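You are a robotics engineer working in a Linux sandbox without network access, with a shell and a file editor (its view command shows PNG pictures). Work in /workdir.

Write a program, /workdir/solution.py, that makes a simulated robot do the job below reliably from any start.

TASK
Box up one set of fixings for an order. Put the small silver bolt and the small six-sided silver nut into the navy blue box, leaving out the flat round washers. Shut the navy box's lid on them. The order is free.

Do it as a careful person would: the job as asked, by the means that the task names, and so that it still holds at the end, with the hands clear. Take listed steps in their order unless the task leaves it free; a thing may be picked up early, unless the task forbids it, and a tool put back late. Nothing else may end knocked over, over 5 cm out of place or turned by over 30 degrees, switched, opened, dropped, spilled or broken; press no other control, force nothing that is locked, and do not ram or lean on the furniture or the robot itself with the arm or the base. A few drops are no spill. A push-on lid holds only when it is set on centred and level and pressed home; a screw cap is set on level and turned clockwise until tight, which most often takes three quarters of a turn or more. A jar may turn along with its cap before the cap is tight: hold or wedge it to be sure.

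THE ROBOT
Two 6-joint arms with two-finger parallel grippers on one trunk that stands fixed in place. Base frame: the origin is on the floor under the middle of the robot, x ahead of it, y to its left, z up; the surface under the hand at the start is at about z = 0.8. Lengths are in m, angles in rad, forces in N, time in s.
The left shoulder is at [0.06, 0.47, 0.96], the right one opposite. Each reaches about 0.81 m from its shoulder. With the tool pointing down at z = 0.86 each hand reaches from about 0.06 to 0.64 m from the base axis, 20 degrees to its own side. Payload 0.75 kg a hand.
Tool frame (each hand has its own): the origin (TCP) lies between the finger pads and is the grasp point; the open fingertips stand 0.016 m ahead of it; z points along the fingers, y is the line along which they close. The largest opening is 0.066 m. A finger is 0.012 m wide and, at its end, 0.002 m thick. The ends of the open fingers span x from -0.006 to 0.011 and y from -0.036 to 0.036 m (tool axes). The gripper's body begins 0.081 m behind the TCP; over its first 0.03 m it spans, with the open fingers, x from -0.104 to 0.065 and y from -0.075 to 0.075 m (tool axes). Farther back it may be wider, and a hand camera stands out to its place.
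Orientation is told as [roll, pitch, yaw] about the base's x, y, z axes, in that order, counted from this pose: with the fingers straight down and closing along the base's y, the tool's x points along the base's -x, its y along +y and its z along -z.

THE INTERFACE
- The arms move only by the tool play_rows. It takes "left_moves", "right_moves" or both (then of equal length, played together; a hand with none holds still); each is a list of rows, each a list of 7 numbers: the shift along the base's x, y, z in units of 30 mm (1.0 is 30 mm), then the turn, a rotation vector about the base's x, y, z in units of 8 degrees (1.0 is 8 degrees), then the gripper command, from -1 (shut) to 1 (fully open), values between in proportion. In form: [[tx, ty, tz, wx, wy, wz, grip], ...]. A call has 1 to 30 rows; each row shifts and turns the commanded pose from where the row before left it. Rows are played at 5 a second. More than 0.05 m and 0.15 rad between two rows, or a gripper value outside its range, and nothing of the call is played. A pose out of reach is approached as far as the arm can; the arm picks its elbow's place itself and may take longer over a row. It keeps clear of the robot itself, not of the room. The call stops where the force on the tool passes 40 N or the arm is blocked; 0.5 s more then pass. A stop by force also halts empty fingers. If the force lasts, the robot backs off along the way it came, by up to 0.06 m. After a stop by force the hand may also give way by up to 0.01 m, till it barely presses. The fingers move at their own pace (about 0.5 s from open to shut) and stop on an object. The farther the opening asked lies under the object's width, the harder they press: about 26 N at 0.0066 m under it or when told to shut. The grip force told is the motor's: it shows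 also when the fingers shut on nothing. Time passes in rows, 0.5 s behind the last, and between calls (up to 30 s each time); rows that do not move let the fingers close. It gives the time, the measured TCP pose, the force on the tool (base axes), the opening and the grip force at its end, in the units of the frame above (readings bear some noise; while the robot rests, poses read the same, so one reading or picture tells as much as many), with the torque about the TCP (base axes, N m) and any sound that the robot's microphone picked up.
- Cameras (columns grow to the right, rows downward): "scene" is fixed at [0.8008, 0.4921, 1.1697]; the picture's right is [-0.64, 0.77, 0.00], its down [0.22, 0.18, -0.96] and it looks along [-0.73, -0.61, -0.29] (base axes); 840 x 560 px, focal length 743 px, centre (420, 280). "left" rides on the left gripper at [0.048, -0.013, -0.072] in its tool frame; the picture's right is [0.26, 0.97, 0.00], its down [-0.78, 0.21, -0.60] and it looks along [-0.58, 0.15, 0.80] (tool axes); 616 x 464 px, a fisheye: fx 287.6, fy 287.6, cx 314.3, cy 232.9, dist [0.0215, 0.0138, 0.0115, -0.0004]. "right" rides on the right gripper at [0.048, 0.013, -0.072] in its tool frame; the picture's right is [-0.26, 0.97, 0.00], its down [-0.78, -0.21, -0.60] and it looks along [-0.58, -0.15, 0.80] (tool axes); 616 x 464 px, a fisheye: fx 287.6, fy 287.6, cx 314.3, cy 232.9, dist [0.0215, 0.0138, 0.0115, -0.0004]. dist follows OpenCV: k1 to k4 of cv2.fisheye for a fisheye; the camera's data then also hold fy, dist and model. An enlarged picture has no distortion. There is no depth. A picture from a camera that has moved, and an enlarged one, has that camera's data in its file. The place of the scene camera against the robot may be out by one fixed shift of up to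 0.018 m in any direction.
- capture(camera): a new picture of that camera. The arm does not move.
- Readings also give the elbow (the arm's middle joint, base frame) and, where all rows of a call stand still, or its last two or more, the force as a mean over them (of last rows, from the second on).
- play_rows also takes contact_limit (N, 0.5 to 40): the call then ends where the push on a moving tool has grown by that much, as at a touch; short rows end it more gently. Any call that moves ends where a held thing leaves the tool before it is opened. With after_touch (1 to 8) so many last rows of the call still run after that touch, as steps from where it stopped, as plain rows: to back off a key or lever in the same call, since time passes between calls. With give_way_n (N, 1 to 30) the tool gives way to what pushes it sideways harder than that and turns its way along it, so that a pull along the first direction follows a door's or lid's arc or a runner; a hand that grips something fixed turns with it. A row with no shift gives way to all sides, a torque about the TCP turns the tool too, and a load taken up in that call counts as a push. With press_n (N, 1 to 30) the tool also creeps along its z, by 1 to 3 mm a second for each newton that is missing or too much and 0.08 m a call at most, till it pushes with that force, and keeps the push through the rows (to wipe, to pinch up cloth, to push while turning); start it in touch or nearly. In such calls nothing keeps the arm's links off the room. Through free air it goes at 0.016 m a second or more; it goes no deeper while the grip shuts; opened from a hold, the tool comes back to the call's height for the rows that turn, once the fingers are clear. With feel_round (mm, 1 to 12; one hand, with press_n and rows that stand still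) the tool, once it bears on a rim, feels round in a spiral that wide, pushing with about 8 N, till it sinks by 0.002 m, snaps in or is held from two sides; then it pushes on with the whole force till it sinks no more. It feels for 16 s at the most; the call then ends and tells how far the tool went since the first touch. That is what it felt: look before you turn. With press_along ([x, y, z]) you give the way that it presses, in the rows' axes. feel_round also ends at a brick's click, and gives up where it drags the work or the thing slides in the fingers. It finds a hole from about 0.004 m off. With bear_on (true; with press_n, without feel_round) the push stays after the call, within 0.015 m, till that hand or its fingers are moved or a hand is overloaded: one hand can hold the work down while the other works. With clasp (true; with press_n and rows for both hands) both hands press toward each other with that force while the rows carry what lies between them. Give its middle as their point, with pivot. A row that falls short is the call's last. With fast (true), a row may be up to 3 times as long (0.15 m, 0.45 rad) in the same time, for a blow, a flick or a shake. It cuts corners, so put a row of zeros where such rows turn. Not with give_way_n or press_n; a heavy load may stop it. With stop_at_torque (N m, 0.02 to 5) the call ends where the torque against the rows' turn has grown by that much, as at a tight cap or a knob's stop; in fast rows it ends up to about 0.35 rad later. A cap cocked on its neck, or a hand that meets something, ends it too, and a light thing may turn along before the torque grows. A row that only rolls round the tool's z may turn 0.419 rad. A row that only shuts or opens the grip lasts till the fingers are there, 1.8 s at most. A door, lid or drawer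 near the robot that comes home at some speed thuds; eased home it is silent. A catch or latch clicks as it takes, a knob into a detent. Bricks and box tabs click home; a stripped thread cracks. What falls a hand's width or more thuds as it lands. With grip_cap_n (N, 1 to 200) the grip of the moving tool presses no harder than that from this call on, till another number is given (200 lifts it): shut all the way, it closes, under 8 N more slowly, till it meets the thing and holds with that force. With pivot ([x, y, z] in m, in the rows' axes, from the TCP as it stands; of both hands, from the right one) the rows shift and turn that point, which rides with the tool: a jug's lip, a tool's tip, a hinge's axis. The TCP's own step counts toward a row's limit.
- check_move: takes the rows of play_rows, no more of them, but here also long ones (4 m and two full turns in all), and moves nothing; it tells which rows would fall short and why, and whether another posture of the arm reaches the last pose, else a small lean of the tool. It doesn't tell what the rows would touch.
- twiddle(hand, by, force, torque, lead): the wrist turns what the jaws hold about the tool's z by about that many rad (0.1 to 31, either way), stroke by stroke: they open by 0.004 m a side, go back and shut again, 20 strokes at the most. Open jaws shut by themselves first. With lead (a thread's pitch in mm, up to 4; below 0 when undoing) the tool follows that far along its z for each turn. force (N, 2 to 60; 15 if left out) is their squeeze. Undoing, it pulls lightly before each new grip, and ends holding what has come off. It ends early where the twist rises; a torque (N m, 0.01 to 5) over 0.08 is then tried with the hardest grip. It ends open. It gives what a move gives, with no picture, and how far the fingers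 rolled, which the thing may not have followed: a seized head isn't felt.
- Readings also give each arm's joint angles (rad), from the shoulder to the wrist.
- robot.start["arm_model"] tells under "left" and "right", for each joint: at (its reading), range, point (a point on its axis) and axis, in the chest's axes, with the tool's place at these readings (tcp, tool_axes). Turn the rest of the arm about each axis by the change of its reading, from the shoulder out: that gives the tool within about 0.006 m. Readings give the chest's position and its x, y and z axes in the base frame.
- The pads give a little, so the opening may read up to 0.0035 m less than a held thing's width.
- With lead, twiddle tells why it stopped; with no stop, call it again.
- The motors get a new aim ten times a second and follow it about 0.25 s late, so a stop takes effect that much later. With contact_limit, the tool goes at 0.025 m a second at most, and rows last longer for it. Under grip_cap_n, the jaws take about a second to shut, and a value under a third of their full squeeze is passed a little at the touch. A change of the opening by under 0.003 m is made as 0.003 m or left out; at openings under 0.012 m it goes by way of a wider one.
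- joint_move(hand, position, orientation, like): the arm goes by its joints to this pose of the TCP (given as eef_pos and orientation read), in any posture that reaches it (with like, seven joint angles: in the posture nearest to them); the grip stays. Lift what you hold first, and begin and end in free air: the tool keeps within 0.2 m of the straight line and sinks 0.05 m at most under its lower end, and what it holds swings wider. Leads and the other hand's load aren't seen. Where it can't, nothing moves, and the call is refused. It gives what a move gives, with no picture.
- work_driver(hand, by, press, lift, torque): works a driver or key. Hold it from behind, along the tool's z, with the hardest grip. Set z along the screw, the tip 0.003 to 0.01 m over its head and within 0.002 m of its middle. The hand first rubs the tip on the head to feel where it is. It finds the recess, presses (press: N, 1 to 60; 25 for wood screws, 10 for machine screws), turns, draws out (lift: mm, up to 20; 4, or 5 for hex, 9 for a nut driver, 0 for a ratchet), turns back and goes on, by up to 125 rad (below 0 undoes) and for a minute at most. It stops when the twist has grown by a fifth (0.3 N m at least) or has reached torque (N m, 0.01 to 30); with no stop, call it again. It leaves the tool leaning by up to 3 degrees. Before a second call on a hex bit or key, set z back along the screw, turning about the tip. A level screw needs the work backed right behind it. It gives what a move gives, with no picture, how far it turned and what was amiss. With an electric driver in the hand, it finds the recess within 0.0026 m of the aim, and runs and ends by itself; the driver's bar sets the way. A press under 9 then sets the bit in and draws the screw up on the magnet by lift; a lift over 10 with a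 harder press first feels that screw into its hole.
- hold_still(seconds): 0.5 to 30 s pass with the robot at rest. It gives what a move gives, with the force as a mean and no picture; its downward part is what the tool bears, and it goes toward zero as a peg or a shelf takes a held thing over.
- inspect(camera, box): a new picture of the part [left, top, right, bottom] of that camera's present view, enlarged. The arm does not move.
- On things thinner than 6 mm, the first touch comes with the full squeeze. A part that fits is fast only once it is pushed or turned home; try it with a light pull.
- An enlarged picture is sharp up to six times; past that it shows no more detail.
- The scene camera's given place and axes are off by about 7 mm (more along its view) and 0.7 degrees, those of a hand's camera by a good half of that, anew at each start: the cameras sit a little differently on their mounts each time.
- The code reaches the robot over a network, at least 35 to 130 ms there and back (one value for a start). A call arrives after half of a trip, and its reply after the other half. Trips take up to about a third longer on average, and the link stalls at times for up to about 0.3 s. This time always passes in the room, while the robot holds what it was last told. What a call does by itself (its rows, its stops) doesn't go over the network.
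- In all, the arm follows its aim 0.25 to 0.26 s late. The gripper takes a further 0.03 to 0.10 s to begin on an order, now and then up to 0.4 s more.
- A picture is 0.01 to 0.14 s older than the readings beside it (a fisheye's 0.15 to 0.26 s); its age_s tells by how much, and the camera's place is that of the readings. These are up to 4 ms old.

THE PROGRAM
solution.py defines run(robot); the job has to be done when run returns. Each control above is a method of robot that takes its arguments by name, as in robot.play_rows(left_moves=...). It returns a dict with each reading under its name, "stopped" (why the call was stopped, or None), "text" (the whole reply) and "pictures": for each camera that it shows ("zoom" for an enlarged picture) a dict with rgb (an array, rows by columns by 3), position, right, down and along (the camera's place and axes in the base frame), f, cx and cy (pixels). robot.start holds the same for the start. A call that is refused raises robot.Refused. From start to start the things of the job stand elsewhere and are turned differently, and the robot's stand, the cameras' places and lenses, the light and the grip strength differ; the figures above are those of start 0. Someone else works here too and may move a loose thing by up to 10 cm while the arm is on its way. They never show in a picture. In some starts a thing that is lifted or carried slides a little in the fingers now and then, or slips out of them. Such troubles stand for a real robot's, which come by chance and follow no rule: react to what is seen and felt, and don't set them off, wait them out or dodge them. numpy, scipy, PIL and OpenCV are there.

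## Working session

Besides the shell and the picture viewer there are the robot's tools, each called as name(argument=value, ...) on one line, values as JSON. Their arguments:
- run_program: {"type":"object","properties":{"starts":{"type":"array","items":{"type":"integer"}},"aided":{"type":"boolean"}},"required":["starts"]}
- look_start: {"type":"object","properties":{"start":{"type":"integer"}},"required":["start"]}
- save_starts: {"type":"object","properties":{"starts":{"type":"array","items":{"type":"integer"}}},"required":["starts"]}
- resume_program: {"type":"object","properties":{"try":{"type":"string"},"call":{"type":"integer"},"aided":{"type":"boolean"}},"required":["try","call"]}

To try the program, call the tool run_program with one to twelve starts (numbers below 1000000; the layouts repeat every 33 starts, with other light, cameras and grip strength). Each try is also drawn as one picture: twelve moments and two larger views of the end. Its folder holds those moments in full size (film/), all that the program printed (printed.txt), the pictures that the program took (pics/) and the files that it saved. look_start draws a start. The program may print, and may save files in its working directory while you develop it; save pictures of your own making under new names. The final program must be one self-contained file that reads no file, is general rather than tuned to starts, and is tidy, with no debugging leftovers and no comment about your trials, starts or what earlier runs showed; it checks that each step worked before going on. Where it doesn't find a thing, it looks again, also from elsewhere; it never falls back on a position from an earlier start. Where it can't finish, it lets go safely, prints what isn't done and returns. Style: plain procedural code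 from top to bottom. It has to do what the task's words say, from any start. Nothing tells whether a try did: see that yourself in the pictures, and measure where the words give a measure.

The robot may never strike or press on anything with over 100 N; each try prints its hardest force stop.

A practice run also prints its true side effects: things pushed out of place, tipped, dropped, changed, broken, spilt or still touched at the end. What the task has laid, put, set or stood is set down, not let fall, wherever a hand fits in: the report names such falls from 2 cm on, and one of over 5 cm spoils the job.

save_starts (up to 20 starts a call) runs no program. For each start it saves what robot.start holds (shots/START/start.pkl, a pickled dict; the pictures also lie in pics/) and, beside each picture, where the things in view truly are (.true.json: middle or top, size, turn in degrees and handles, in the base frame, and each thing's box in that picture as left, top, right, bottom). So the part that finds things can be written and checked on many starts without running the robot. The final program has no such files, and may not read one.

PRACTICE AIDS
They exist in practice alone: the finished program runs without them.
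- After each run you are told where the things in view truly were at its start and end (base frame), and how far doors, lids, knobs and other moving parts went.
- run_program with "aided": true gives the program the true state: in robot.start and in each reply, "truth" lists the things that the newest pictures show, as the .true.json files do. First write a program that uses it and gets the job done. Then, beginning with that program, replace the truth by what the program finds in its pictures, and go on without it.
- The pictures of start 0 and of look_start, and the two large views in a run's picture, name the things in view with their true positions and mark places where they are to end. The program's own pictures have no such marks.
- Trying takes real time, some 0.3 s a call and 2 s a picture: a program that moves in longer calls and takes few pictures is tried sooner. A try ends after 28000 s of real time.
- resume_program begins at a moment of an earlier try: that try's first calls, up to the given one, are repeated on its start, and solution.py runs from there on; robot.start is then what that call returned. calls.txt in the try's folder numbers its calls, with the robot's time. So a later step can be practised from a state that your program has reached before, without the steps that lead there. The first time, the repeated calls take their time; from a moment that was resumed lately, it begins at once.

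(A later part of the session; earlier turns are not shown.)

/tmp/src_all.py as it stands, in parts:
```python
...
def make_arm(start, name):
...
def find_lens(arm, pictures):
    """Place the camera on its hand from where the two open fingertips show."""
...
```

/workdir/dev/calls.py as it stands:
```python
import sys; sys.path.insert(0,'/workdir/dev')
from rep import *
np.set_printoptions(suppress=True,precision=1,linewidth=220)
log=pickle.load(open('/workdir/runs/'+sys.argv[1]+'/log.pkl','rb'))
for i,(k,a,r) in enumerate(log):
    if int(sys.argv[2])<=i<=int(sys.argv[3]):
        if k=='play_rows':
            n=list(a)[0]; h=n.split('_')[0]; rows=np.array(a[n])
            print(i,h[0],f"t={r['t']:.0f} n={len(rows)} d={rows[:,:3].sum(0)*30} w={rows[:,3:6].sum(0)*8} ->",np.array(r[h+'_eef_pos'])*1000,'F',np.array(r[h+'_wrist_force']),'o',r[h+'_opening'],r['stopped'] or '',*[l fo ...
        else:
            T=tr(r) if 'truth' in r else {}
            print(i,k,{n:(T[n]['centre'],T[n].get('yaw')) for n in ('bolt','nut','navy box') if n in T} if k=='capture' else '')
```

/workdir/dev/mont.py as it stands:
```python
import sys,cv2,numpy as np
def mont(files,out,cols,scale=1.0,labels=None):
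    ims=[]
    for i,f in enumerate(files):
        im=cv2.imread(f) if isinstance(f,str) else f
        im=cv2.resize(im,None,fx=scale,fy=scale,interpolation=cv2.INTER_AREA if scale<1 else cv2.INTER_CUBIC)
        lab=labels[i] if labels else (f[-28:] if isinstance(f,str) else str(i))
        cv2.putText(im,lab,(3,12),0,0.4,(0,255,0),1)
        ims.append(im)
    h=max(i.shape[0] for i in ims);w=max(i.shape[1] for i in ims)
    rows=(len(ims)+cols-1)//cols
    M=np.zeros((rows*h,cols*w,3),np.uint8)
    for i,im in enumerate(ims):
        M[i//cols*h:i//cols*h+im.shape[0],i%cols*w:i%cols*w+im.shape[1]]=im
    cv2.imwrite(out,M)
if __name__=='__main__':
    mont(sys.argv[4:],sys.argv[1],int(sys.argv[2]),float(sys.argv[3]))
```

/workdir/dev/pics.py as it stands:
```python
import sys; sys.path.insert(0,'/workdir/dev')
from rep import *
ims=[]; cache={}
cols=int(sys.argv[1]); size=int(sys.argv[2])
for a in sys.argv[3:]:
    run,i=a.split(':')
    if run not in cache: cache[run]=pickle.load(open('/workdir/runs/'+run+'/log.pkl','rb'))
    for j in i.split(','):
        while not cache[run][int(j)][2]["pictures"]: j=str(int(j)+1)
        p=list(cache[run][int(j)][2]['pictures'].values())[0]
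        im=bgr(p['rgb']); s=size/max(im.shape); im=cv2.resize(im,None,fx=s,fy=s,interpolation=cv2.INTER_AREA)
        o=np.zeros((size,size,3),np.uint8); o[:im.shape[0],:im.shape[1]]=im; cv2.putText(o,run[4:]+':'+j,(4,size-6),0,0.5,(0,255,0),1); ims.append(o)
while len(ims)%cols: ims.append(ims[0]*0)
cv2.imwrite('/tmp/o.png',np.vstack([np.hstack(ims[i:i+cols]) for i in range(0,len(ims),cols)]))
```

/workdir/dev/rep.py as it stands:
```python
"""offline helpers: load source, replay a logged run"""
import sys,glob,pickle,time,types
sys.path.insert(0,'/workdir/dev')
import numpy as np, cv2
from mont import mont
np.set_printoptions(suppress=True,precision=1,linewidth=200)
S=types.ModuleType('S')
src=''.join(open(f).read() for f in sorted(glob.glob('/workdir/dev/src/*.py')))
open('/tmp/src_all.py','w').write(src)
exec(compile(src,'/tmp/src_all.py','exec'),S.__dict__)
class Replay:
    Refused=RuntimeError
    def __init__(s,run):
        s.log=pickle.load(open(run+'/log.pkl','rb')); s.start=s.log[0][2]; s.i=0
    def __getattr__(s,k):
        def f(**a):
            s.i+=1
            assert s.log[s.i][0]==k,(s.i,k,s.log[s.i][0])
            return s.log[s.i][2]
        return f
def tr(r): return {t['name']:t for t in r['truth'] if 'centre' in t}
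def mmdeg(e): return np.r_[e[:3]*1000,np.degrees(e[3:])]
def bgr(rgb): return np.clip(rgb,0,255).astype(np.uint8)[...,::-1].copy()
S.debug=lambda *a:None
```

run_program(starts=[83,183,143,145,178,147], aided=true)

```text
start 83: the program ran to its end; ended at 321 s after 208 calls; force stops 0; side effects: none; picture: runs/021_start83/film.png
truly, at the start (base frame, m): bolt middle [0.4, 0.14, 0.804], turned -90.0 degrees; navy box top [0.386, -0.073, 0.803], turned 0.0 degrees; nut middle [0.303, 0.059, 0.802], turned -1.0 degrees; navy box lid middle [0.386, -0.011, 0.882], turned to 110.0 degrees (shut 0.0, open 150.0); navy box middle [0.386, -0.073, 0.818], turned 0.0 degrees; cardboard offcut middle [0.525, -0.3, 0.801], turned -80.0 degrees; box long tuck flap B middle [0.62, 0.267, 0.83], turned to 90.0 degrees (shut 90.0, open 0.0); washer middle [0.593, 0.297, 0.801], turned -90.0 degrees; cardboard offcut middle [0.585, -0.302, 0.801], turned 15.0 degrees; box front wall middle [0.619, 0.334, 0.829], turned to 90.0 degrees (shut 90.0, open 0.0); box side wall B middle [0.663, 0.218, 0.826], turned to 88.0 degrees (shut 90.0, open 0.0); box inner wall middle [0.626, 0.333, 0.83], turned to 180.0 degrees (shut 180.0, open 0.0); small zip bag middle [0.642, -0.083, 0.81], its own corners [[0.617, -0.132, 0.81], [0.676, -0.126, 0.811], [0.667, -0.036, 0.81], [0.608, -0.042, 0.809]], 100% lying open; small zip bag middle [0.642, -0.076, 0.807], its own corners [[0.615, -0.125, 0.807], [0.675, -0.12, 0.808], [0.669, -0.031, 0.808], [0.609, -0.035, 0.807]], 100% lying open; small zip bag middle [0.642, -0.069, 0.805], its own corners [[0.609, -0.114, 0.805], [0.669, -0.118, 0.806], [0.675, -0.028, 0.805], [0.615, -0.024, 0.805]], 100% lying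 open; uppermost zip bag middle [0.655, -0.069, 0.814], its own corners [[0.629, -0.118, 0.816], [0.689, -0.113, 0.816], [0.681, -0.024, 0.812], [0.621, -0.029, 0.812]], 100% lying open
truly, at the end (base frame, m): bolt middle [0.41, -0.065, 0.809], turned 171.0 degrees; navy box top [0.385, -0.074, 0.803], turned 0.0 degrees; nut middle [0.359, -0.086, 0.806], turned 86.0 degrees; navy box lid middle [0.385, -0.076, 0.837], turned to -0.0 degrees (shut 0.0, open 150.0); parcel scale tare button middle [0.519, -0.475, 0.819], slid to -0.0 (shut 0.0, open 0.002); cardboard offcut middle [0.525, -0.3, 0.801], turned -80.0 degrees; packing slip middle [0.535, -0.595, 0.8], turned -87.0 degrees; parcel scale middle [0.605, -0.42, 0.809], turned -90.0 degrees; box front wall middle [0.619, 0.334, 0.829], turned to 90.0 degrees (shut 90.0, open 0.0); cardboard offcut middle [0.585, -0.302, 0.801], turned 15.0 degrees; box inner wall middle [0.626, 0.333, 0.83], turned to 180.0 degrees (shut 180.0, open 0.0); washer middle [0.593, 0.297, 0.801], turned -90.0 degrees; box long tuck flap B middle [0.62, 0.267, 0.83], turned to 90.0 degrees (shut 90.0, open 0.0); navy box middle [0.385, -0.074, 0.818], turned 0.0 degrees; box side wall A middle [0.674, 0.445, 0.826], turned to 89.0 degrees (shut 90.0, open 0.0); marker pen middle [0.615, -0.595, 0.809], turned -82.0 degrees
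truly, parts that move: navy box lid turns from 0 (shut) to 150 (open) degrees: 110 at the start, -0 to 110 on the way, -0 at the end; box long tuck flap B turns from 90 (shut) to 0 (open) degrees: 90 at the start, 90 to 90 on the way, 90 at the end; box front wall turns from 90 (shut) to 0 (open) degrees: 90 at the start, 90 to 90 on the way, 90 at the end; box side wall B turns from 90 (shut) to 0 (open) degrees: 88 at the start, 88 to 88 on the way, 88 at the end; box inner wall turns from 180 (shut) to 0 (open) degrees: 180 at the start, 180 to 180 on the way, 180 at the end; second blank lid flap A turns from 90 (shut) to 0 (open) degrees: 0 at the start, 0 to 0 on the way, 0 at the end; third blank lid flap A turns from 90 (shut) to 0 (open) degrees: 0 at the start, 0 to 0 on the way, 0 at the end; top blank lid flap A turns from 90 (shut) to 0 (open) degrees: 3 at the start, 3 to 3 on the way, 3 at the end
The bolt and the nut are in the navy box, and its lid is shut.

start 183: the program ran to its end; ended at 911 s after 610 calls; force stops 0; side effects: none; picture: runs/021_start183/film.png
truly, at the start (base frame, m): bolt middle [0.4, 0.14, 0.804], turned -90.0 degrees; navy box top [0.374, -0.11, 0.803], turned -85.0 degrees; nut middle [0.216, 0.018, 0.802], turned 50.0 degrees; navy box lid middle [0.436, -0.105, 0.882], turned to 110.0 degrees (shut 0.0, open 150.0); navy box middle [0.374, -0.11, 0.818], turned -85.0 degrees; cardboard offcut middle [0.525, -0.3, 0.801], turned -80.0 degrees; box long tuck flap B middle [0.62, 0.267, 0.83], turned to 90.0 degrees (shut 90.0, open 0.0); small zip bag middle [0.642, -0.056, 0.802], its own corners [[0.612, -0.103, 0.802], [0.672, -0.103, 0.802], [0.672, -0.013, 0.803], [0.612, -0.013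, 0.803]], 100% lying open; small zip bag middle [0.642, -0.063, 0.804], its own corners [[0.616, -0.112, 0.803], [0.675, -0.107, 0.803], [0.668, -0.017, 0.804], [0.609, -0.022, 0.804]], 100% lying open; small zip bag middle [0.655, -0.037, 0.806], its own corners [[0.625, -0.083, 0.806], [0.685, -0.083, 0.806], [0.685, 0.006, 0.804], [0.626, 0.007, 0.805]], 100% lying open; small zip bag middle [0.642, -0.069, 0.805], its own corners [[0.609, -0.114, 0.805], [0.669, -0.118, 0.806], [0.675, -0.028, 0.805], [0.615, -0.024, 0.805]], 100% lying open; small zip bag middle [0.655, -0.043, 0.808], its own corners [[0.623, -0.088, 0.808], [0.683, -0.091, 0.808], [0.687, -0.001, 0.807], [0.627, 0.002, 0.807]], 100% lying open; small zip bag middle [0.655, -0.05, 0.811], its own corners [[0.626, -0.097, 0.812], [0.686, -0.095, 0.813], [0.684, -0.006, 0.809], [0.624, -0.007, 0.809]], 100% lying open; small zip bag middle [0.642, -0.076, 0.807], its own corners [[0.615, -0.125, 0.807], [0.675, -0.12, 0.808], [0.669, -0.031, 0.808], [0.609, -0.035, 0.807]], 100% lying open; small zip bag middle [0.642, -0.083, 0.81], its own corners [[0.617, -0.132, 0.81], [0.676, -0.126, 0.811], [0.667, -0.036, 0.81], [0.608, -0.042, 0.809]], 100% lying open; uppermost zip bag middle [0.655, -0.069, 0.814], its own corners [[0.629, -0.118, 0.816], [0.689, -0.113, 0.816], [0.681, -0.024, 0.812], [0.621, -0.029, 0.812]], 100% lying open
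truly, at the end (base frame, m): bolt middle [0.4, 0.14, 0.804], turned -90.0 degrees; navy box top [0.374, -0.11, 0.803], turned -85.0 degrees; nut middle [0.216, 0.018, 0.802], turned 50.0 degrees; navy box lid middle [0.436, -0.105, 0.882], turned to 110.0 degrees (shut 0.0, open 150.0); second blank lid flap A middle [0.548, 0.539, 0.963], turned to 0.0 degrees (shut 90.0, open 0.0); top blank lid flap A middle [0.549, 0.543, 0.967], turned to 3.0 degrees (shut 90.0, open 0.0); third blank lid flap A middle [0.549, 0.538, 0.959], turned to 0.0 degrees (shut 90.0, open 0.0); parcel scale tare button middle [0.519, -0.475, 0.819], slid to -0.0 (shut 0.0, open 0.002); second blank lid tab middle [0.484, 0.667, 0.963], turned to -0.0 degrees (shut 90.0, open 0.0); third blank lid tab middle [0.484, 0.666, 0.96], turned to -0.0 degrees (shut 90.0, open 0.0); top blank lid tab middle [0.485, 0.671, 0.967], turned to 2.0 degrees (shut 90.0, open 0.0); cardboard offcut middle [0.525, -0.3, 0.801], turned -80.0 degrees; second blank short tuck flap A middle [0.623, 0.534, 0.963], turned to -0.0 degrees (shut 90.0, open 0.0); top blank short tuck flap A middle [0.625, 0.539, 0.967], turned to 2.5 degrees (shut 90.0, open 0.0); third blank short tuck flap A middle [0.625, 0.534, 0.959], turned to 0.0 degrees (shut 90.0, open 0.0); second blank lid middle [0.542, 0.668, 0.963], turned to 0.1 degrees (shut 90.0, open 0.0)
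truly, parts that move: navy box lid turns from 0 (shut) to 150 (open) degrees: 110 at the start, 110 to 110 on the way, 110 at the end; box long tuck flap B turns from 90 (shut) to 0 (open) degrees: 90 at the start, 90 to 90 on the way, 90 at the end; parcel scale tare button slides from 0 (shut) to 2 (open) mm: -0 at the start, -0 to -0 on the way, -0 at the end; box side wall B turns from 90 (shut) to 0 (open) degrees: 88 at the start, 88 to 88 on the way, 88 at the end; box front wall turns from 90 (shut) to 0 (open) degrees: 90 at the start, 90 to 90 on the way, 90 at the end; box inner wall turns from 180 (shut) to 0 (open) degrees: 180 at the start, 180 to 180 on the way, 180 at the end; second blank lid flap A turns from 90 (shut) to 0 (open) degrees: 0 at the start, 0 to 0 on the way, 0 at the end; third blank lid flap A turns from 90 (shut) to 0 (open) degrees: 0 at the start, 0 to 0 on the way, 0 at the end
Not done (too many attempts have failed): the bolt is not in the box, the nut is not in the box, the lid is not shut.

start 143: the program ran to its end; ended at 248 s after 153 calls; force stops 0; side effects: none; picture: runs/021_start143/film.png
truly, at the start (base frame, m): bolt middle [0.4, 0.09, 0.804], turned -90.0 degrees; navy box top [0.302, -0.057, 0.803], turned -113.0 degrees; nut middle [0.345, 0.096, 0.802], turned -58.0 degrees; navy box lid middle [0.36, -0.081, 0.882], turned to 110.0 degrees (shut 0.0, open 150.0); navy box middle [0.302, -0.057, 0.818], turned -113.0 degrees; cardboard offcut middle [0.525, -0.35, 0.801], turned -80.0 degrees; washer middle [0.593, 0.247, 0.801], turned -90.0 degrees; small zip bag middle [0.642, -0.133, 0.81], its own corners [[0.617, -0.182, 0.81], [0.676, -0.176, 0.811], [0.667, -0.086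, 0.81], [0.608, -0.092, 0.809]], 100% lying open; small zip bag middle [0.642, -0.126, 0.807], its own corners [[0.615, -0.174, 0.807], [0.675, -0.17, 0.808], [0.669, -0.081, 0.808], [0.609, -0.085, 0.807]], 100% lying open; small zip bag middle [0.642, -0.119, 0.805], its own corners [[0.609, -0.164, 0.805], [0.669, -0.168, 0.806], [0.675, -0.078, 0.805], [0.615, -0.074, 0.805]], 100% lying open; box front wall middle [0.619, 0.284, 0.829], turned to 90.0 degrees (shut 90.0, open 0.0); box side wall B middle [0.663, 0.168, 0.826], turned to 88.0 degrees (shut 90.0, open 0.0); small zip bag middle [0.642, -0.113, 0.804], its own corners [[0.616, -0.162, 0.803], [0.676, -0.157, 0.803], [0.668, -0.067, 0.804], [0.609, -0.072, 0.804]], 100% lying open; small zip bag middle [0.642, -0.106, 0.802], its own corners [[0.612, -0.153, 0.802], [0.672, -0.153, 0.802], [0.672, -0.063, 0.803], [0.612, -0.063, 0.803]], 100% lying open; cardboard offcut middle [0.586, -0.352, 0.801], turned 15.0 degrees; box inner wall middle [0.626, 0.284, 0.83], turned to 180.0 degrees (shut 180.0, open 0.0)
truly, at the end (base frame, m): bolt middle [0.3, -0.088, 0.809], turned -141.0 degrees; navy box top [0.298, -0.057, 0.803], turned -113.0 degrees; nut middle [0.318, -0.041, 0.806], turned -111.0 degrees; navy box lid middle [0.296, -0.056, 0.837], turned to -0.0 degrees (shut 0.0, open 150.0); parcel scale tare button middle [0.519, -0.525, 0.819], slid to -0.0 (shut 0.0, open 0.002); cardboard offcut middle [0.525, -0.35, 0.801], turned -80.0 degrees; cardboard offcut middle [0.586, -0.352, 0.801], turned 15.0 degrees; parcel scale middle [0.605, -0.47, 0.809], turned -90.0 degrees; box long tuck flap A middle [0.627, 0.35, 0.829], turned to 90.0 degrees (shut 90.0, open 0.0); box front wall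 middle [0.619, 0.284, 0.829], turned to 90.0 degrees (shut 90.0, open 0.0); box inner wall middle [0.626, 0.284, 0.83], turned to 180.0 degrees (shut 180.0, open 0.0); packing slip middle [0.535, -0.645, 0.8], turned -87.0 degrees; washer middle [0.593, 0.247, 0.801], turned -90.0 degrees; navy box middle [0.298, -0.057, 0.818], turned -113.0 degrees; box long tuck flap B middle [0.62, 0.217, 0.83], turned to 90.0 degrees (shut 90.0, open 0.0); box side wall A middle [0.674, 0.395, 0.826], turned to 89.0 degrees (shut 90.0, open 0.0)
truly, parts that move: navy box lid turns from 0 (shut) to 150 (open) degrees: 110 at the start, -0 to 110 on the way, -0 at the end; box front wall turns from 90 (shut) to 0 (open) degrees: 90 at the start, 90 to 90 on the way, 90 at the end; box side wall B turns from 90 (shut) to 0 (open) degrees: 88 at the start, 88 to 88 on the way, 88 at the end; box inner wall turns from 180 (shut) to 0 (open) degrees: 180 at the start, 180 to 180 on the way, 180 at the end; parcel scale tare button slides from 0 (shut) to 2 (open) mm: -0 at the start, -0 to -0 on the way, -0 at the end; box long tuck flap B turns from 90 (shut) to 0 (open) degrees: 90 at the start, 90 to 90 on the way, 90 at the end; second blank lid flap A turns from 90 (shut) to 0 (open) degrees: 0 at the start, 0 to 0 on the way, 0 at the end; third blank lid flap A turns from 90 (shut) to 0 (open) degrees: 0 at the start, 0 to 0 on the way, 0 at the end
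The bolt and the nut are in the navy box, and its lid is shut.

start 145: the program ran to its end; ended at 253 s after 156 calls; force stops 0; side effects: none; picture: runs/021_start145/film.png
truly, at the start (base frame, m): bolt middle [0.4, 0.09, 0.804], turned -90.0 degrees; navy box top [0.382, -0.049, 0.803], turned 84.0 degrees; nut middle [0.338, 0.172, 0.802], turned 52.0 degrees; navy box lid middle [0.32, -0.042, 0.882], turned to 110.0 degrees (shut 0.0, open 150.0); navy box middle [0.382, -0.049, 0.818], turned 84.0 degrees
truly, at the end (base frame, m): bolt middle [0.392, -0.078, 0.809], turned -76.0 degrees; navy box top [0.378, -0.052, 0.803], turned 84.0 degrees; nut middle [0.386, -0.027, 0.806], turned 105.0 degrees; navy box lid middle [0.38, -0.052, 0.837], turned to -0.0 degrees (shut 0.0, open 150.0); parcel scale tare button middle [0.519, -0.525, 0.819], slid to -0.0 (shut 0.0, open 0.002); cardboard offcut middle [0.525, -0.35, 0.801], turned -80.0 degrees; cardboard offcut middle [0.585, -0.352, 0.801], turned 15.0 degrees; parcel scale middle [0.605, -0.47, 0.809], turned -90.0 degrees; packing slip middle [0.535, -0.645, 0.8], turned -87.0 degrees; box front wall middle [0.619, 0.284, 0.829], turned to 90.0 degrees (shut 90.0, open 0.0); box inner wall middle [0.626, 0.283, 0.83], turned to 180.0 degrees (shut 180.0, open 0.0); washer middle [0.593, 0.247, 0.801], turned -90.0 degrees; navy box middle [0.378, -0.052, 0.818], turned 84.0 degrees; box long tuck flap B middle [0.62, 0.217, 0.83], turned to 90.0 degrees (shut 90.0, open 0.0)
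truly, parts that move: navy box lid turns from 0 (shut) to 150 (open) degrees: 110 at the start, -0 to 110 on the way, -0 at the end; box front wall turns from 90 (shut) to 0 (open) degrees: 90 at the start, 90 to 90 on the way, 90 at the end; box side wall B turns from 90 (shut) to 0 (open) degrees: 88 at the start, 88 to 88 on the way, 88 at the end; box inner wall turns from 180 (shut) to 0 (open) degrees: 180 at the start, 180 to 180 on the way, 180 at the end; box lid flap B turns from 90 (shut) to 0 (open) degrees: 47 at the start, 47 to 47 on the way, 47 at the end; top blank lid flap A turns from 90 (shut) to 0 (open) degrees: 3 at the start, 3 to 3 on the way, 3 at the end; box short tuck flap B turns from 90 (shut) to 0 (open) degrees: -3 at the start, -3 to -3 on the way, -3 at the end; box long tuck flap B turns from 90 (shut) to 0 (open) degrees: 90 at the start, 90 to 90 on the way, 90 at the end
The bolt and the nut are in the navy box, and its lid is shut.

start 178: the program ran to its end; ended at 256 s after 165 calls; force stops 0; side effects: none; picture: runs/021_start178/film.png
truly, at the start (base frame, m): bolt middle [0.4, 0.09, 0.804], turned -90.0 degrees; navy box top [0.382, -0.049, 0.803], turned 84.0 degrees; nut middle [0.338, 0.172, 0.802], turned 52.0 degrees; navy box lid middle [0.32, -0.042, 0.882], turned to 110.0 degrees (shut 0.0, open 150.0); navy box middle [0.382, -0.049, 0.818], turned 84.0 degrees; small zip bag middle [0.642, -0.133, 0.81], its own corners [[0.617, -0.182, 0.81], [0.676, -0.176, 0.811], [0.667, -0.086, 0.81], [0.608, -0.092, 0.809]], 100% lying open; small zip bag middle [0.642, -0.126, 0.807], its own corners [[0.615, -0.175, 0.807], [0.675, -0.17, 0.808], [0.669, -0.081, 0.808], [0.609,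 -0.085, 0.807]], 100% lying open; small zip bag middle [0.642, -0.119, 0.805], its own corners [[0.609, -0.164, 0.805], [0.669, -0.168, 0.806], [0.675, -0.078, 0.805], [0.615, -0.074, 0.805]], 100% lying open; small zip bag middle [0.642, -0.113, 0.804], its own corners [[0.616, -0.162, 0.803], [0.675, -0.157, 0.803], [0.668, -0.067, 0.804], [0.609, -0.072, 0.804]], 100% lying open; cardboard offcut middle [0.525, -0.35, 0.801], turned -80.0 degrees; small zip bag middle [0.642, -0.106, 0.802], its own corners [[0.612, -0.153, 0.802], [0.672, -0.153, 0.802], [0.672, -0.063, 0.803], [0.612, -0.063, 0.803]], 100% lying open; uppermost zip bag middle [0.655, -0.119, 0.814], its own corners [[0.629, -0.168, 0.816], [0.689, -0.163, 0.816], [0.681, -0.074, 0.812], [0.621, -0.079, 0.812]], 100% lying open; small zip bag middle [0.655, -0.1, 0.811], its own corners [[0.626, -0.147, 0.812], [0.686, -0.145, 0.813], [0.684, -0.056, 0.809], [0.624, -0.057, 0.809]], 100% lying open; small zip bag middle [0.655, -0.093, 0.808], its own corners [[0.623, -0.138, 0.808], [0.683, -0.141, 0.808], [0.687, -0.051, 0.807], [0.627, -0.048, 0.807]], 100% lying open; small zip bag middle [0.655, -0.087, 0.806], its own corners [[0.625, -0.133, 0.806], [0.684, -0.133, 0.806], [0.685, -0.044, 0.804], [0.626, -0.043, 0.805]], 100% lying open; small zip bag middle [0.655, -0.133, 0.804], its own corners [[0.63, -0.182, 0.803], [0.69, -0.175, 0.804], [0.68, -0.086, 0.804], [0.62, -0.093, 0.804]], 100% lying open
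truly, at the end (base frame, m): bolt middle [0.4, -0.077, 0.809], turned -67.0 degrees; navy box top [0.385, -0.046, 0.803], turned 84.0 degrees; nut middle [0.393, -0.021, 0.806], turned 106.0 degrees; navy box lid middle [0.387, -0.046, 0.837], turned to -0.0 degrees (shut 0.0, open 150.0); parcel scale tare button middle [0.519, -0.525, 0.819], slid to -0.0 (shut 0.0, open 0.002); cardboard offcut middle [0.525, -0.35, 0.801], turned -80.0 degrees; cardboard offcut middle [0.585, -0.352, 0.801], turned 15.0 degrees; parcel scale middle [0.605, -0.47, 0.809], turned -90.0 degrees; packing slip middle [0.535, -0.645, 0.8], turned -87.0 degrees; box front wall middle [0.619, 0.284, 0.829], turned to 90.0 degrees (shut 90.0, open 0.0); box inner wall middle [0.626, 0.283, 0.83], turned to 180.0 degrees (shut 180.0, open 0.0); washer middle [0.593, 0.247, 0.801], turned -90.0 degrees; navy box middle [0.385, -0.046, 0.818], turned 84.0 degrees
truly, parts that move: navy box lid turns from 0 (shut) to 150 (open) degrees: 110 at the start, -0 to 110 on the way, -0 at the end; box front wall turns from 90 (shut) to 0 (open) degrees: 90 at the start, 90 to 90 on the way, 90 at the end; box side wall B turns from 90 (shut) to 0 (open) degrees: 88 at the start, 88 to 88 on the way, 88 at the end; box inner wall turns from 180 (shut) to 0 (open) degrees: 180 at the start, 180 to 180 on the way, 180 at the end; box long tuck flap B turns from 90 (shut) to 0 (open) degrees: 90 at the start, 90 to 90 on the way, 90 at the end; second blank lid flap A turns from 90 (shut) to 0 (open) degrees: 0 at the start, 0 to 0 on the way, 0 at the end; third blank lid flap A turns from 90 (shut) to 0 (open) degrees: 0 at the start, 0 to 0 on the way, 0 at the end; top blank lid flap A turns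 from 90 (shut) to 0 (open) degrees: 3 at the start, 3 to 3 on the way, 3 at the end
The bolt and the nut are in the navy box, and its lid is shut.

start 147: the program ran to its end; ended at 252 s after 153 calls; force stops 0; side effects: none; picture: runs/021_start147/film.png
truly, at the start (base frame, m): bolt middle [0.4, 0.04, 0.804], turned -90.0 degrees; navy box top [0.315, -0.247, 0.803], turned -98.0 degrees; nut middle [0.445, -0.025, 0.802], turned 35.0 degrees; navy box lid middle [0.377, -0.255, 0.882], turned to 110.0 degrees (shut 0.0, open 150.0); navy box middle [0.315, -0.247, 0.818], turned -98.0 degrees; cardboard offcut middle [0.525, -0.4, 0.801], turned -80.0 degrees; box long tuck flap B middle [0.62, 0.167, 0.83], turned to 90.0 degrees (shut 90.0, open 0.0); parcel scale tare button middle [0.519, -0.575, 0.819], slid to -0.0 (shut 0.0, open 0.002); cardboard offcut middle [0.586, -0.402, 0.801], turned 15.0 degrees; washer middle [0.593, 0.197, 0.801], turned -90.0 degrees
truly, at the end (base frame, m): bolt middle [0.304, -0.273, 0.809], turned -102.0 degrees; navy box top [0.313, -0.249, 0.803], turned -97.0 degrees; nut middle [0.327, -0.226, 0.806], turned 20.0 degrees; navy box lid middle [0.311, -0.249, 0.837], turned to -0.0 degrees (shut 0.0, open 150.0); navy box middle [0.313, -0.249, 0.818], turned -97.0 degrees; cardboard offcut middle [0.525, -0.4, 0.801], turned -80.0 degrees; parcel scale tare button middle [0.519, -0.575, 0.819], slid to -0.0 (shut 0.0, open 0.002); cardboard offcut middle [0.586, -0.402, 0.801], turned 15.0 degrees; parcel scale middle [0.605, -0.52, 0.809], turned -90.0 degrees; box front wall middle [0.619, 0.234, 0.829], turned to 90.0 degrees (shut 90.0, open 0.0); box inner wall middle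 [0.626, 0.234, 0.83], turned to 180.0 degrees (shut 180.0, open 0.0)
truly, parts that move: navy box lid turns from 0 (shut) to 150 (open) degrees: 110 at the start, -0 to 110 on the way, -0 at the end; box long tuck flap B turns from 90 (shut) to 0 (open) degrees: 90 at the start, 90 to 90 on the way, 90 at the end; parcel scale tare button slides from 0 (shut) to 2 (open) mm: -0 at the start, -0 to -0 on the way, -0 at the end; box front wall turns from 90 (shut) to 0 (open) degrees: 90 at the start, 90 to 90 on the way, 90 at the end; box inner wall turns from 180 (shut) to 0 (open) degrees: 180 at the start, 180 to 180 on the way, 180 at the end; box side wall B turns from 90 (shut) to 0 (open) degrees: 88 at the start, 88 to 88 on the way, 88 at the end; second blank lid flap A turns from 90 (shut) to 0 (open) degrees: 0 at the start, 0 to 0 on the way, 0 at the end; third blank lid flap A turns from 90 (shut) to 0 (open) degrees: 0 at the start, 0 to 0 on the way, 0 at the end
The bolt and the nut are in the navy box, and its lid is shut.
```

```bash
cd /workdir; python3 dev/summ.py 018 | cut -c1-1200
```

```text
(no output)
```

```bash
cd /workdir; python3 dev/summ.py 021 | cut -c1-620; python3 dev/t_seg.py wood '021_start183' '021_start83' '021_start143' '021_start147' '014_start35' '017_start73' '014_start34'
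```

```text
021_start83 16:box0.89/1.90 [n6:.93] | 20:R c1.0  [n6:.92] [n6:.82] down(1,-0,0.5) o8 drop c0.2 s(-1,-3,4) s(-1,-2,1) s(-3,-1,10) s(-3,-0,11) s(-2,-1,14) s(-2,-1,32) set(-1,-1,-2) [n6:.87] [b1:.89] | 76:L c0.0 relay [b1:.84] [b1:.64] down(1,0,0.0) o4 drop c0.2 s(-4,3,3) s(-1,6,6) s(0,6,6) s(0,7,6) set(1,1,-1) [b1:.88] | 126:R c0.1  [b1:.89] [b1:.92] down(-2,1,0.6) o4 drop c0.2 s(-4,-7,3) s(-5,-3,8) s(-8,-4,11) s(-9,-3,24) s(-5,-1,31) set(-0,1,-0) [n6:.86 b1:.81] <181 heard: thud> lid(1,1,-1 F14) 207:box0.92/0.00
021_start143 16:box0.89/1.88 [n6:.93] | 20:L c0.1  [n6:.9] [n6:.87] down(-0,-1,0.8) o9 drop c0.2 s(-2,3,2) s(-5,5,21) s(-5,5,18) set(-0,-1,-1) [n6:.94] [b1:.87] | 71:L c0.1  [b1:.83] [b1:.59] down(0,-0,0.9) o4 drop c0.2 s(-3,3,4) s(-6,3,18) s(-1,3,19) s(-3,1,23) set(0,1,-2) [b1:.87 n6:.94] lid(0,1,1 F16) 152:box0.82/0.00
021_start145 16:box0.72/1.89 [n6:.92] | 20:L c0.0  [n6:.91] [n6:.91] down(1,1,-0.2) o9 drop c1.1 s(-8,3,2) s(-3,5,14) s(-2,6,15) s(-0,5,13) set(-1,2,-2) [n6:.91] [b1:.86] | 72:L c0.1  [b1:.82] [b1:.6] down(-0,-0,0.0) o4 drop c1.5 s(-5,4,3) s(0,8,21) s(-2,5,14) s(4,4,25) set(-1,3,0) [n6:.9 b1:.91] <135 heard: thud> lid(1,0,1 F16) 155:box0.82/0.00
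021_start147 16:box0.89/1.90 [b1:.87] | 20:R c0.9  [b1:.81] [b1:.6] down(-0,0,1.0) o4 drop c0.2 s(-2,-5,3) s(-4,-2,11) s(-3,-1,17) s(-3,-0,23) s(-2,1,26) set(-1,-0,0) [b1:.89] [n6:.83] | 76:R c0.2  [n6:.87] [n6:.82] down(-1,0,1.6) o9 drop c0.2 s(-2,-3,13) s(-2,-1,10) s(-2,-0,16) s(-3,0,23) s(-1,1,36) set(0,0,-0) [b1:.89 n6:.9] lid(1,1,1 F25) 152:box0.85/0.00
021_start178 16:box0.64/1.90 [n6:.89] | 20:L c0.0  [n6:.85] [n6:.83] down(1,0,0.4) o9 drop c1.1 s(-9,3,2) 46:BOXCHK(6.3,0.66) s(-2,6,14) s(-1,5,13) s(-3,4,13) set(-1,1,-2) [n6:.92] [b1:.86] | 85:L c0.1  [b1:.84] [b1:.62] down(-1,-1,0.6) o4 drop c1.4 s(-4,2,6) s(-3,6,22) s(-4,6,14) s(-0,4,22) set(-1,-1,-0) [n6:.93 b1:.93] <143 heard: thud> lid(2,3,-0 F15) 164:box0.77/0.00
021_start183 16:box0.89/1.90 [n6:.93] | 20:R c0.7  [n6:.93] [n6:.92] down(0,-1,-4.0) o0 [n6:.93] | 48:R c0.6  [n6:.91] [n6:.9] down(-1,-1,-3.9) o0 [n6:.92] | 76:R c0.6  [n6:.92] [n6:.91] down(0,-1,-5.8) o0 [n6:.92] | 105:R c0.6  [n6:.91] [n6:.9] down(-1,0,-4.2) o0 [n6:.93] | 137:R c0.6  [n6:.9] [n6:.9] down(1,1,-4.6) o0 [n6:.93] | 168:R c0.8  [n6:.91] [n6:.9] down(-1,-0,-4.2) o0 [n6:.92] | 200:R c0.9  [n6:.92] [n6:.9] down(-0,-2,-5.3) o0 [n6:.92] | 228:R c0.6  [n6:.91] [n6:.91] down(0,-1,-4.1) o0 [n6:.93] | 257:R c0.6  [n6:.92] [n6:.9] down(-0,-1,-4.5) o0 [n6:.92] | 288:R c0.9  [n6:.9] [n6:.89] down(-1,-3,-4.2) o
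('bolt', 'bolt', 180) 22 [0.59, 0.6, 0.64, 0.7, 0.8, 0.81, 0.81, 0.83, 0.83, 0.84, 0.87, 0.87] 0.87
('nut', 'nut', 60) 34 [0.68, 0.7, 0.82, 0.82, 0.83, 0.87, 0.87, 0.89, 0.9, 0.9, 0.9, 0.9] 0.92
('bolt', 'MISS') 2 [86, 121] 103.5
```

View /tmp/seg_wood.png

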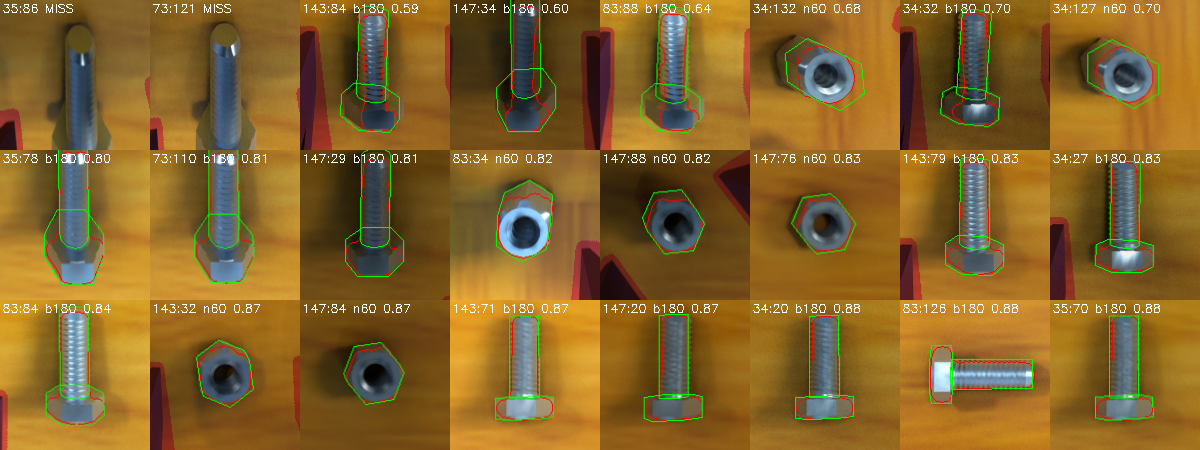

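```bash
cd /workdir/dev; cat > t_lens.py <<'E'
from rep import *
import os
C='/tmp/lens_cache.pkl'
D=pickle.load(open(C,'rb')) if os.path.exists(C) else {}
for run in sorted(glob.glob('/workdir/runs/0*_start*/log.pkl')):
    s=int(run.split('start')[1].split('/')[0])
    if s in D or int(run.split('/')[3][:3])<9: continue
    log=pickle.load(open(run,'rb')); D[s]=[(k,a,{x:r[x] for x in r if x!='truth'}) for k,a,r in log[:17]]+[tr(log[0][2])]
pickle.dump(D,open(C,'wb'))
if __name__=='__main__':
  out=[]
  for s in sorted(D):
    o=f'{s}:'
    for n in S.SIDE:
        arm=S.make_arm(D[s][0][2],n); pics=[r['pictures'][n] for k,a,r in D[s][:17] if k=='start' or a.get('camera')==n]
        S.find_lens(arm,pics); o+=' %.1f,%.1f,%.1f'%tuple((arm['lens']-arm['told_lens'])*1000)
    out.append(o)
  print(' | '.join(out))
E
python3 t_lens.py; python3 calls.py 021_start183 33 42 | grep -v capt | cut -c1-150
```

```text
33 inspect 
34 r t=70 n=3 d=[-0.3 -0.5 -5.6] w=[-0.  -0.1  0.1] -> [208.4  28.5 829.7] F [-0.2  1.8  5.7] o 0.0258 
35 r t=71 n=3 d=[-0.4 -0.3 -3.6] w=[-0.1 -0.   0.1] -> [208.4  28.8 825.6] F [1.1 3.3 5.9] o 0.0258 
36 r t=72 n=2 d=[-0.4 -0.5 -2. ] w=[-0.1 -0.   0.1] -> [208.6  28.3 824. ] F [1.8 3.1 5.2] o 0.0258 
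37 r t=73 n=2 d=[ 0.  0. -2.] w=[0. 0. 0.] -> [208.3  27.6 821.5] F [-0.6 -2.9  4.9] o 0.0258 
38 r t=74 n=2 d=[ 0.  0. -2.] w=[0. 0. 0.] -> [208.3  27.2 818.4] F [-2.9 -7.7  4.2] o 0.0258 
39 r t=75 n=2 d=[0. 0. 0.] w=[0. 0. 0.] -> [208.3  27.2 818.4] F [-3.8 -8.7  3.7] o 0.0258 
40 r t=76 n=4 d=[0. 0. 0.] w=[0. 0. 0.] -> [208.9  27.2 818.3] F [-2.2 -5.8  4. ] o 0.0 
41 r t=78 n=4 d=[0. 0. 0.] w=[0. 0. 0.] -> [208.8  28.  818. ] F [1.8 4.3 4.8] o 0.0258 
42 r t=79 n=5 d=[-1.4 -1.4 30.8] w=[ 0.1 -0.7 -0.1] -> [206.2  19.5 825.8] F [ 2.   2.4 -8. ] o 0.0258 Traceback (most recent call last):
  File "/workdir/dev/t_lens.py", line 8, in <module>
    log=pickle.load(open(run,'rb')); D[s]=[(k,a,{x:r[x] for x in r if x!='truth'}) for k,a,r in log[:17]]+[tr(log[0][2])]
                                                                                                           ~~^^^^^^^^^^^
  File "/workdir/dev/rep.py", line 21, in tr
    def tr(r): return {t['name']:t for t in r['truth'] if 'centre' in t}
                                            ~^^^^^^^^^
KeyError: 'truth'
```

```bash
cd /workdir/dev; sed -i 's/+\[tr(log\[0\]\[2\])\]//' t_lens.py; python3 t_lens.py; sed -n '1,14p' ../runs/021_start183/debug.txt | cut -c1-200; python3 - <<'E'
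import pickle,numpy as np
np.set_printoptions(suppress=True,precision=1,linewidth=200)
for z in pickle.load(open('/workdir/runs/021_start183/zooms.pkl','rb'))[:6]:
    e=z['view']['arm']['error']; print(z['i'],z['view']['arm']['name'],z['view']['told'][:3]*1000,e[:3]*1000,np.degrees(e[3:]))
E
python3 pics.py 3 420 021_start183:22,26,32
```

```text
0: -4.7,-4.2,5.5 1.7,-1.7,-8.4 | 2: -4.9,1.5,-0.6 -6.8,-1.3,6.8 | 3: 3.0,-3.6,-5.8 -6.5,2.9,3.9 | 4: -4.2,5.5,1.9 -1.4,4.9,-6.2 | 6: -9.3,1.0,10.9 2.6,3.1,-6.3 | 7: -3.1,0.2,-6.1 -9.0,-2.5,6.3 | 8: -4.6,3.0,3.3 -3.0,4.5,-2.7 | 9: -1.0,3.4,0.5 -4.3,2.2,7.1 | 10: -1.6,0.0,-1.7 -4.9,0.4,6.4 | 11: -4.9,2.4,3.9 -1.7,-1.5,-2.8 | 12: -0.1,1.9,3.9 -1.4,-1.4,-2.7 | 13: -4.5,3.3,1.1 -0.6,-0.7,1.7 | 14: -1.7,2.9,4.2 -7.2,-3.6,6.1 | 15: -2.9,3.7,1.1 -2.4,3.9,-2.9 | 16: 3.5,1.2,-6.1 -6.3,-1.2,7.7 | 17: -4.9,3.2,-0.7 -4.5,-0.2,-1.1 | 18: -4.2,1.1,-5.9 -7.0,-4.1,-0.8 | 19: 3.0,-1.0,-2.8 -13.3,2.1,10.0 | 33: 0.0,-1.7,2.9 2.8,2.2,-4.5 | 34: -1.1,-0.6,-2.0 0.0,3.9,-3.4 | 35: 2.6,-4.4,-4.2 0.9,-1.4,-5.1 | 36: -9.1,2.0,3.6 1.8,-0.5,2.1 | 37: 0.0,-0.0,0.7 -0.8,6.9,-16.5 | 38: -1.0,-1.4,-0.8 -0.2,-3.3,3.6 | 39: -3.4,1.2,-5.7 -4.7,1.9,3.3 | 40: -4.9,3.3,3.1 1.4,3.8,-1.2 | 41: 5.2,-2.3,-2.7 -4.8,-0.1,7.4 | 42: -6.8,-3.0,2.7 0.3,1.2,-1.5 | 43: -0.2,-0.8,-0.5 -2.0,-0.0,-0.2 | 44: 1.2,-1.2,-3.9 -2.5,2.5,-7.8 | 45: -5.9,-0.7,-2.5 -3.4,3.3,7.3 | 46: 0.7,2.7,-4.3 -3.9,-0.4,4.9 | 47: -4.2,2.1,3.6 -2.6,4.5,2.7 | 49: -1.8,2.3,-1.8 -7.7,-1.5,5.3 | 67: -6.4,0.1,-2.4 -3.4,-3.2,0.6 | 73: 2.4,1.6,-5.7 -9.4,-1.0,1.0 | 83: -1.4,3.0,1.5 0.2,0.6,-3.3 | 143: 0.4,-1.0,-4.8 3.4,5.2,-5.0 | 145: -11.7,1.1,4.9 -3.5,0.7,-1.5 | 147: -0.1,0.0,-3.7 -10.9,-3.2,0.6 | 178: -3.5,0.7,1.6 -4.0,-4.4,1.9 | 183: -3.8,2.6,-0.0 0.0,0.0,0.0
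16 box [ 0.369  -0.1065  4.7745  1.9   ] 0.8853267984821297
16 leads [array([0.2126, 0.0258, 0.804 ]), array([0.402 , 0.1429, 0.804 ]), array([ 0.508 , -0.2718,  0.804 ]), array([ 0.5143, -0.3274,  0.804 ]), array([0.5926, 0.2941, 0.804 ])]
19 box check [-0.5  0. ] [0. 0.] 0.5 0.9208171603677222
19 spots [0.2126 0.0258 0.804 ] [array([0.2129, 0.0252, 0.804 ]), array([0.4025, 0.143 , 0.804 ])]
20 parts [('nut', 60, array([0.2134, 0.0253, 0.8   ]), np.float64(2.91), 0.93)]
20 right {'pose': array([ 0.2121,  0.0257,  0.8014,  0.0642,  0.2718, -0.2318]), 'opening': 0.026, 'slant': False, 'cost': np.float64(0.6864000049767776)} True
24 box check [-1.  -0.5] [0. 0.] 1.1 0.9535918935472598
29 parts [('nut', 60, array([0.2135, 0.0258, 0.8   ]), np.float64(2.95), 0.93)]
29 hand off [-1.5838 -0.2334 38.6827]
33 parts [('nut', 60, array([0.2134, 0.0257, 0.8   ]), np.float64(2.97), 0.92)]
33 hand off [ 0.4963  0.8043 11.2576]
39 down [ 0.464  -0.8189 -4.0389]
40 opening 0.0
47 box check [-0.5  0. ] [0. 0.] 0.5 0.9222335904270574
20 left [218.9  22.5 992. ] [-5.3  9.8  1.4] [-0.9  0.3 -2.1]
29 right [202.6  29.  845.5] [ 8.  -3.2 -5.6] [ 0.5  2.5 -2.3]
33 right [204.8  29.7 817.9] [ 7.9 -2.8 -5.5] [ 0.6  2.4 -2.5]
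48 left [217.7  18.7 993.5] [-5.4  9.7  1.6] [-0.9  0.3 -2.1]
57 right [201.3  28.8 845.5] [ 8.5 -3.1 -6.5] [ 0.3  2.6 -2.4]
61 right [204.4  29.3 818.7] [ 8.2 -3.  -7. ] [ 0.5  2.5 -2.4]
```

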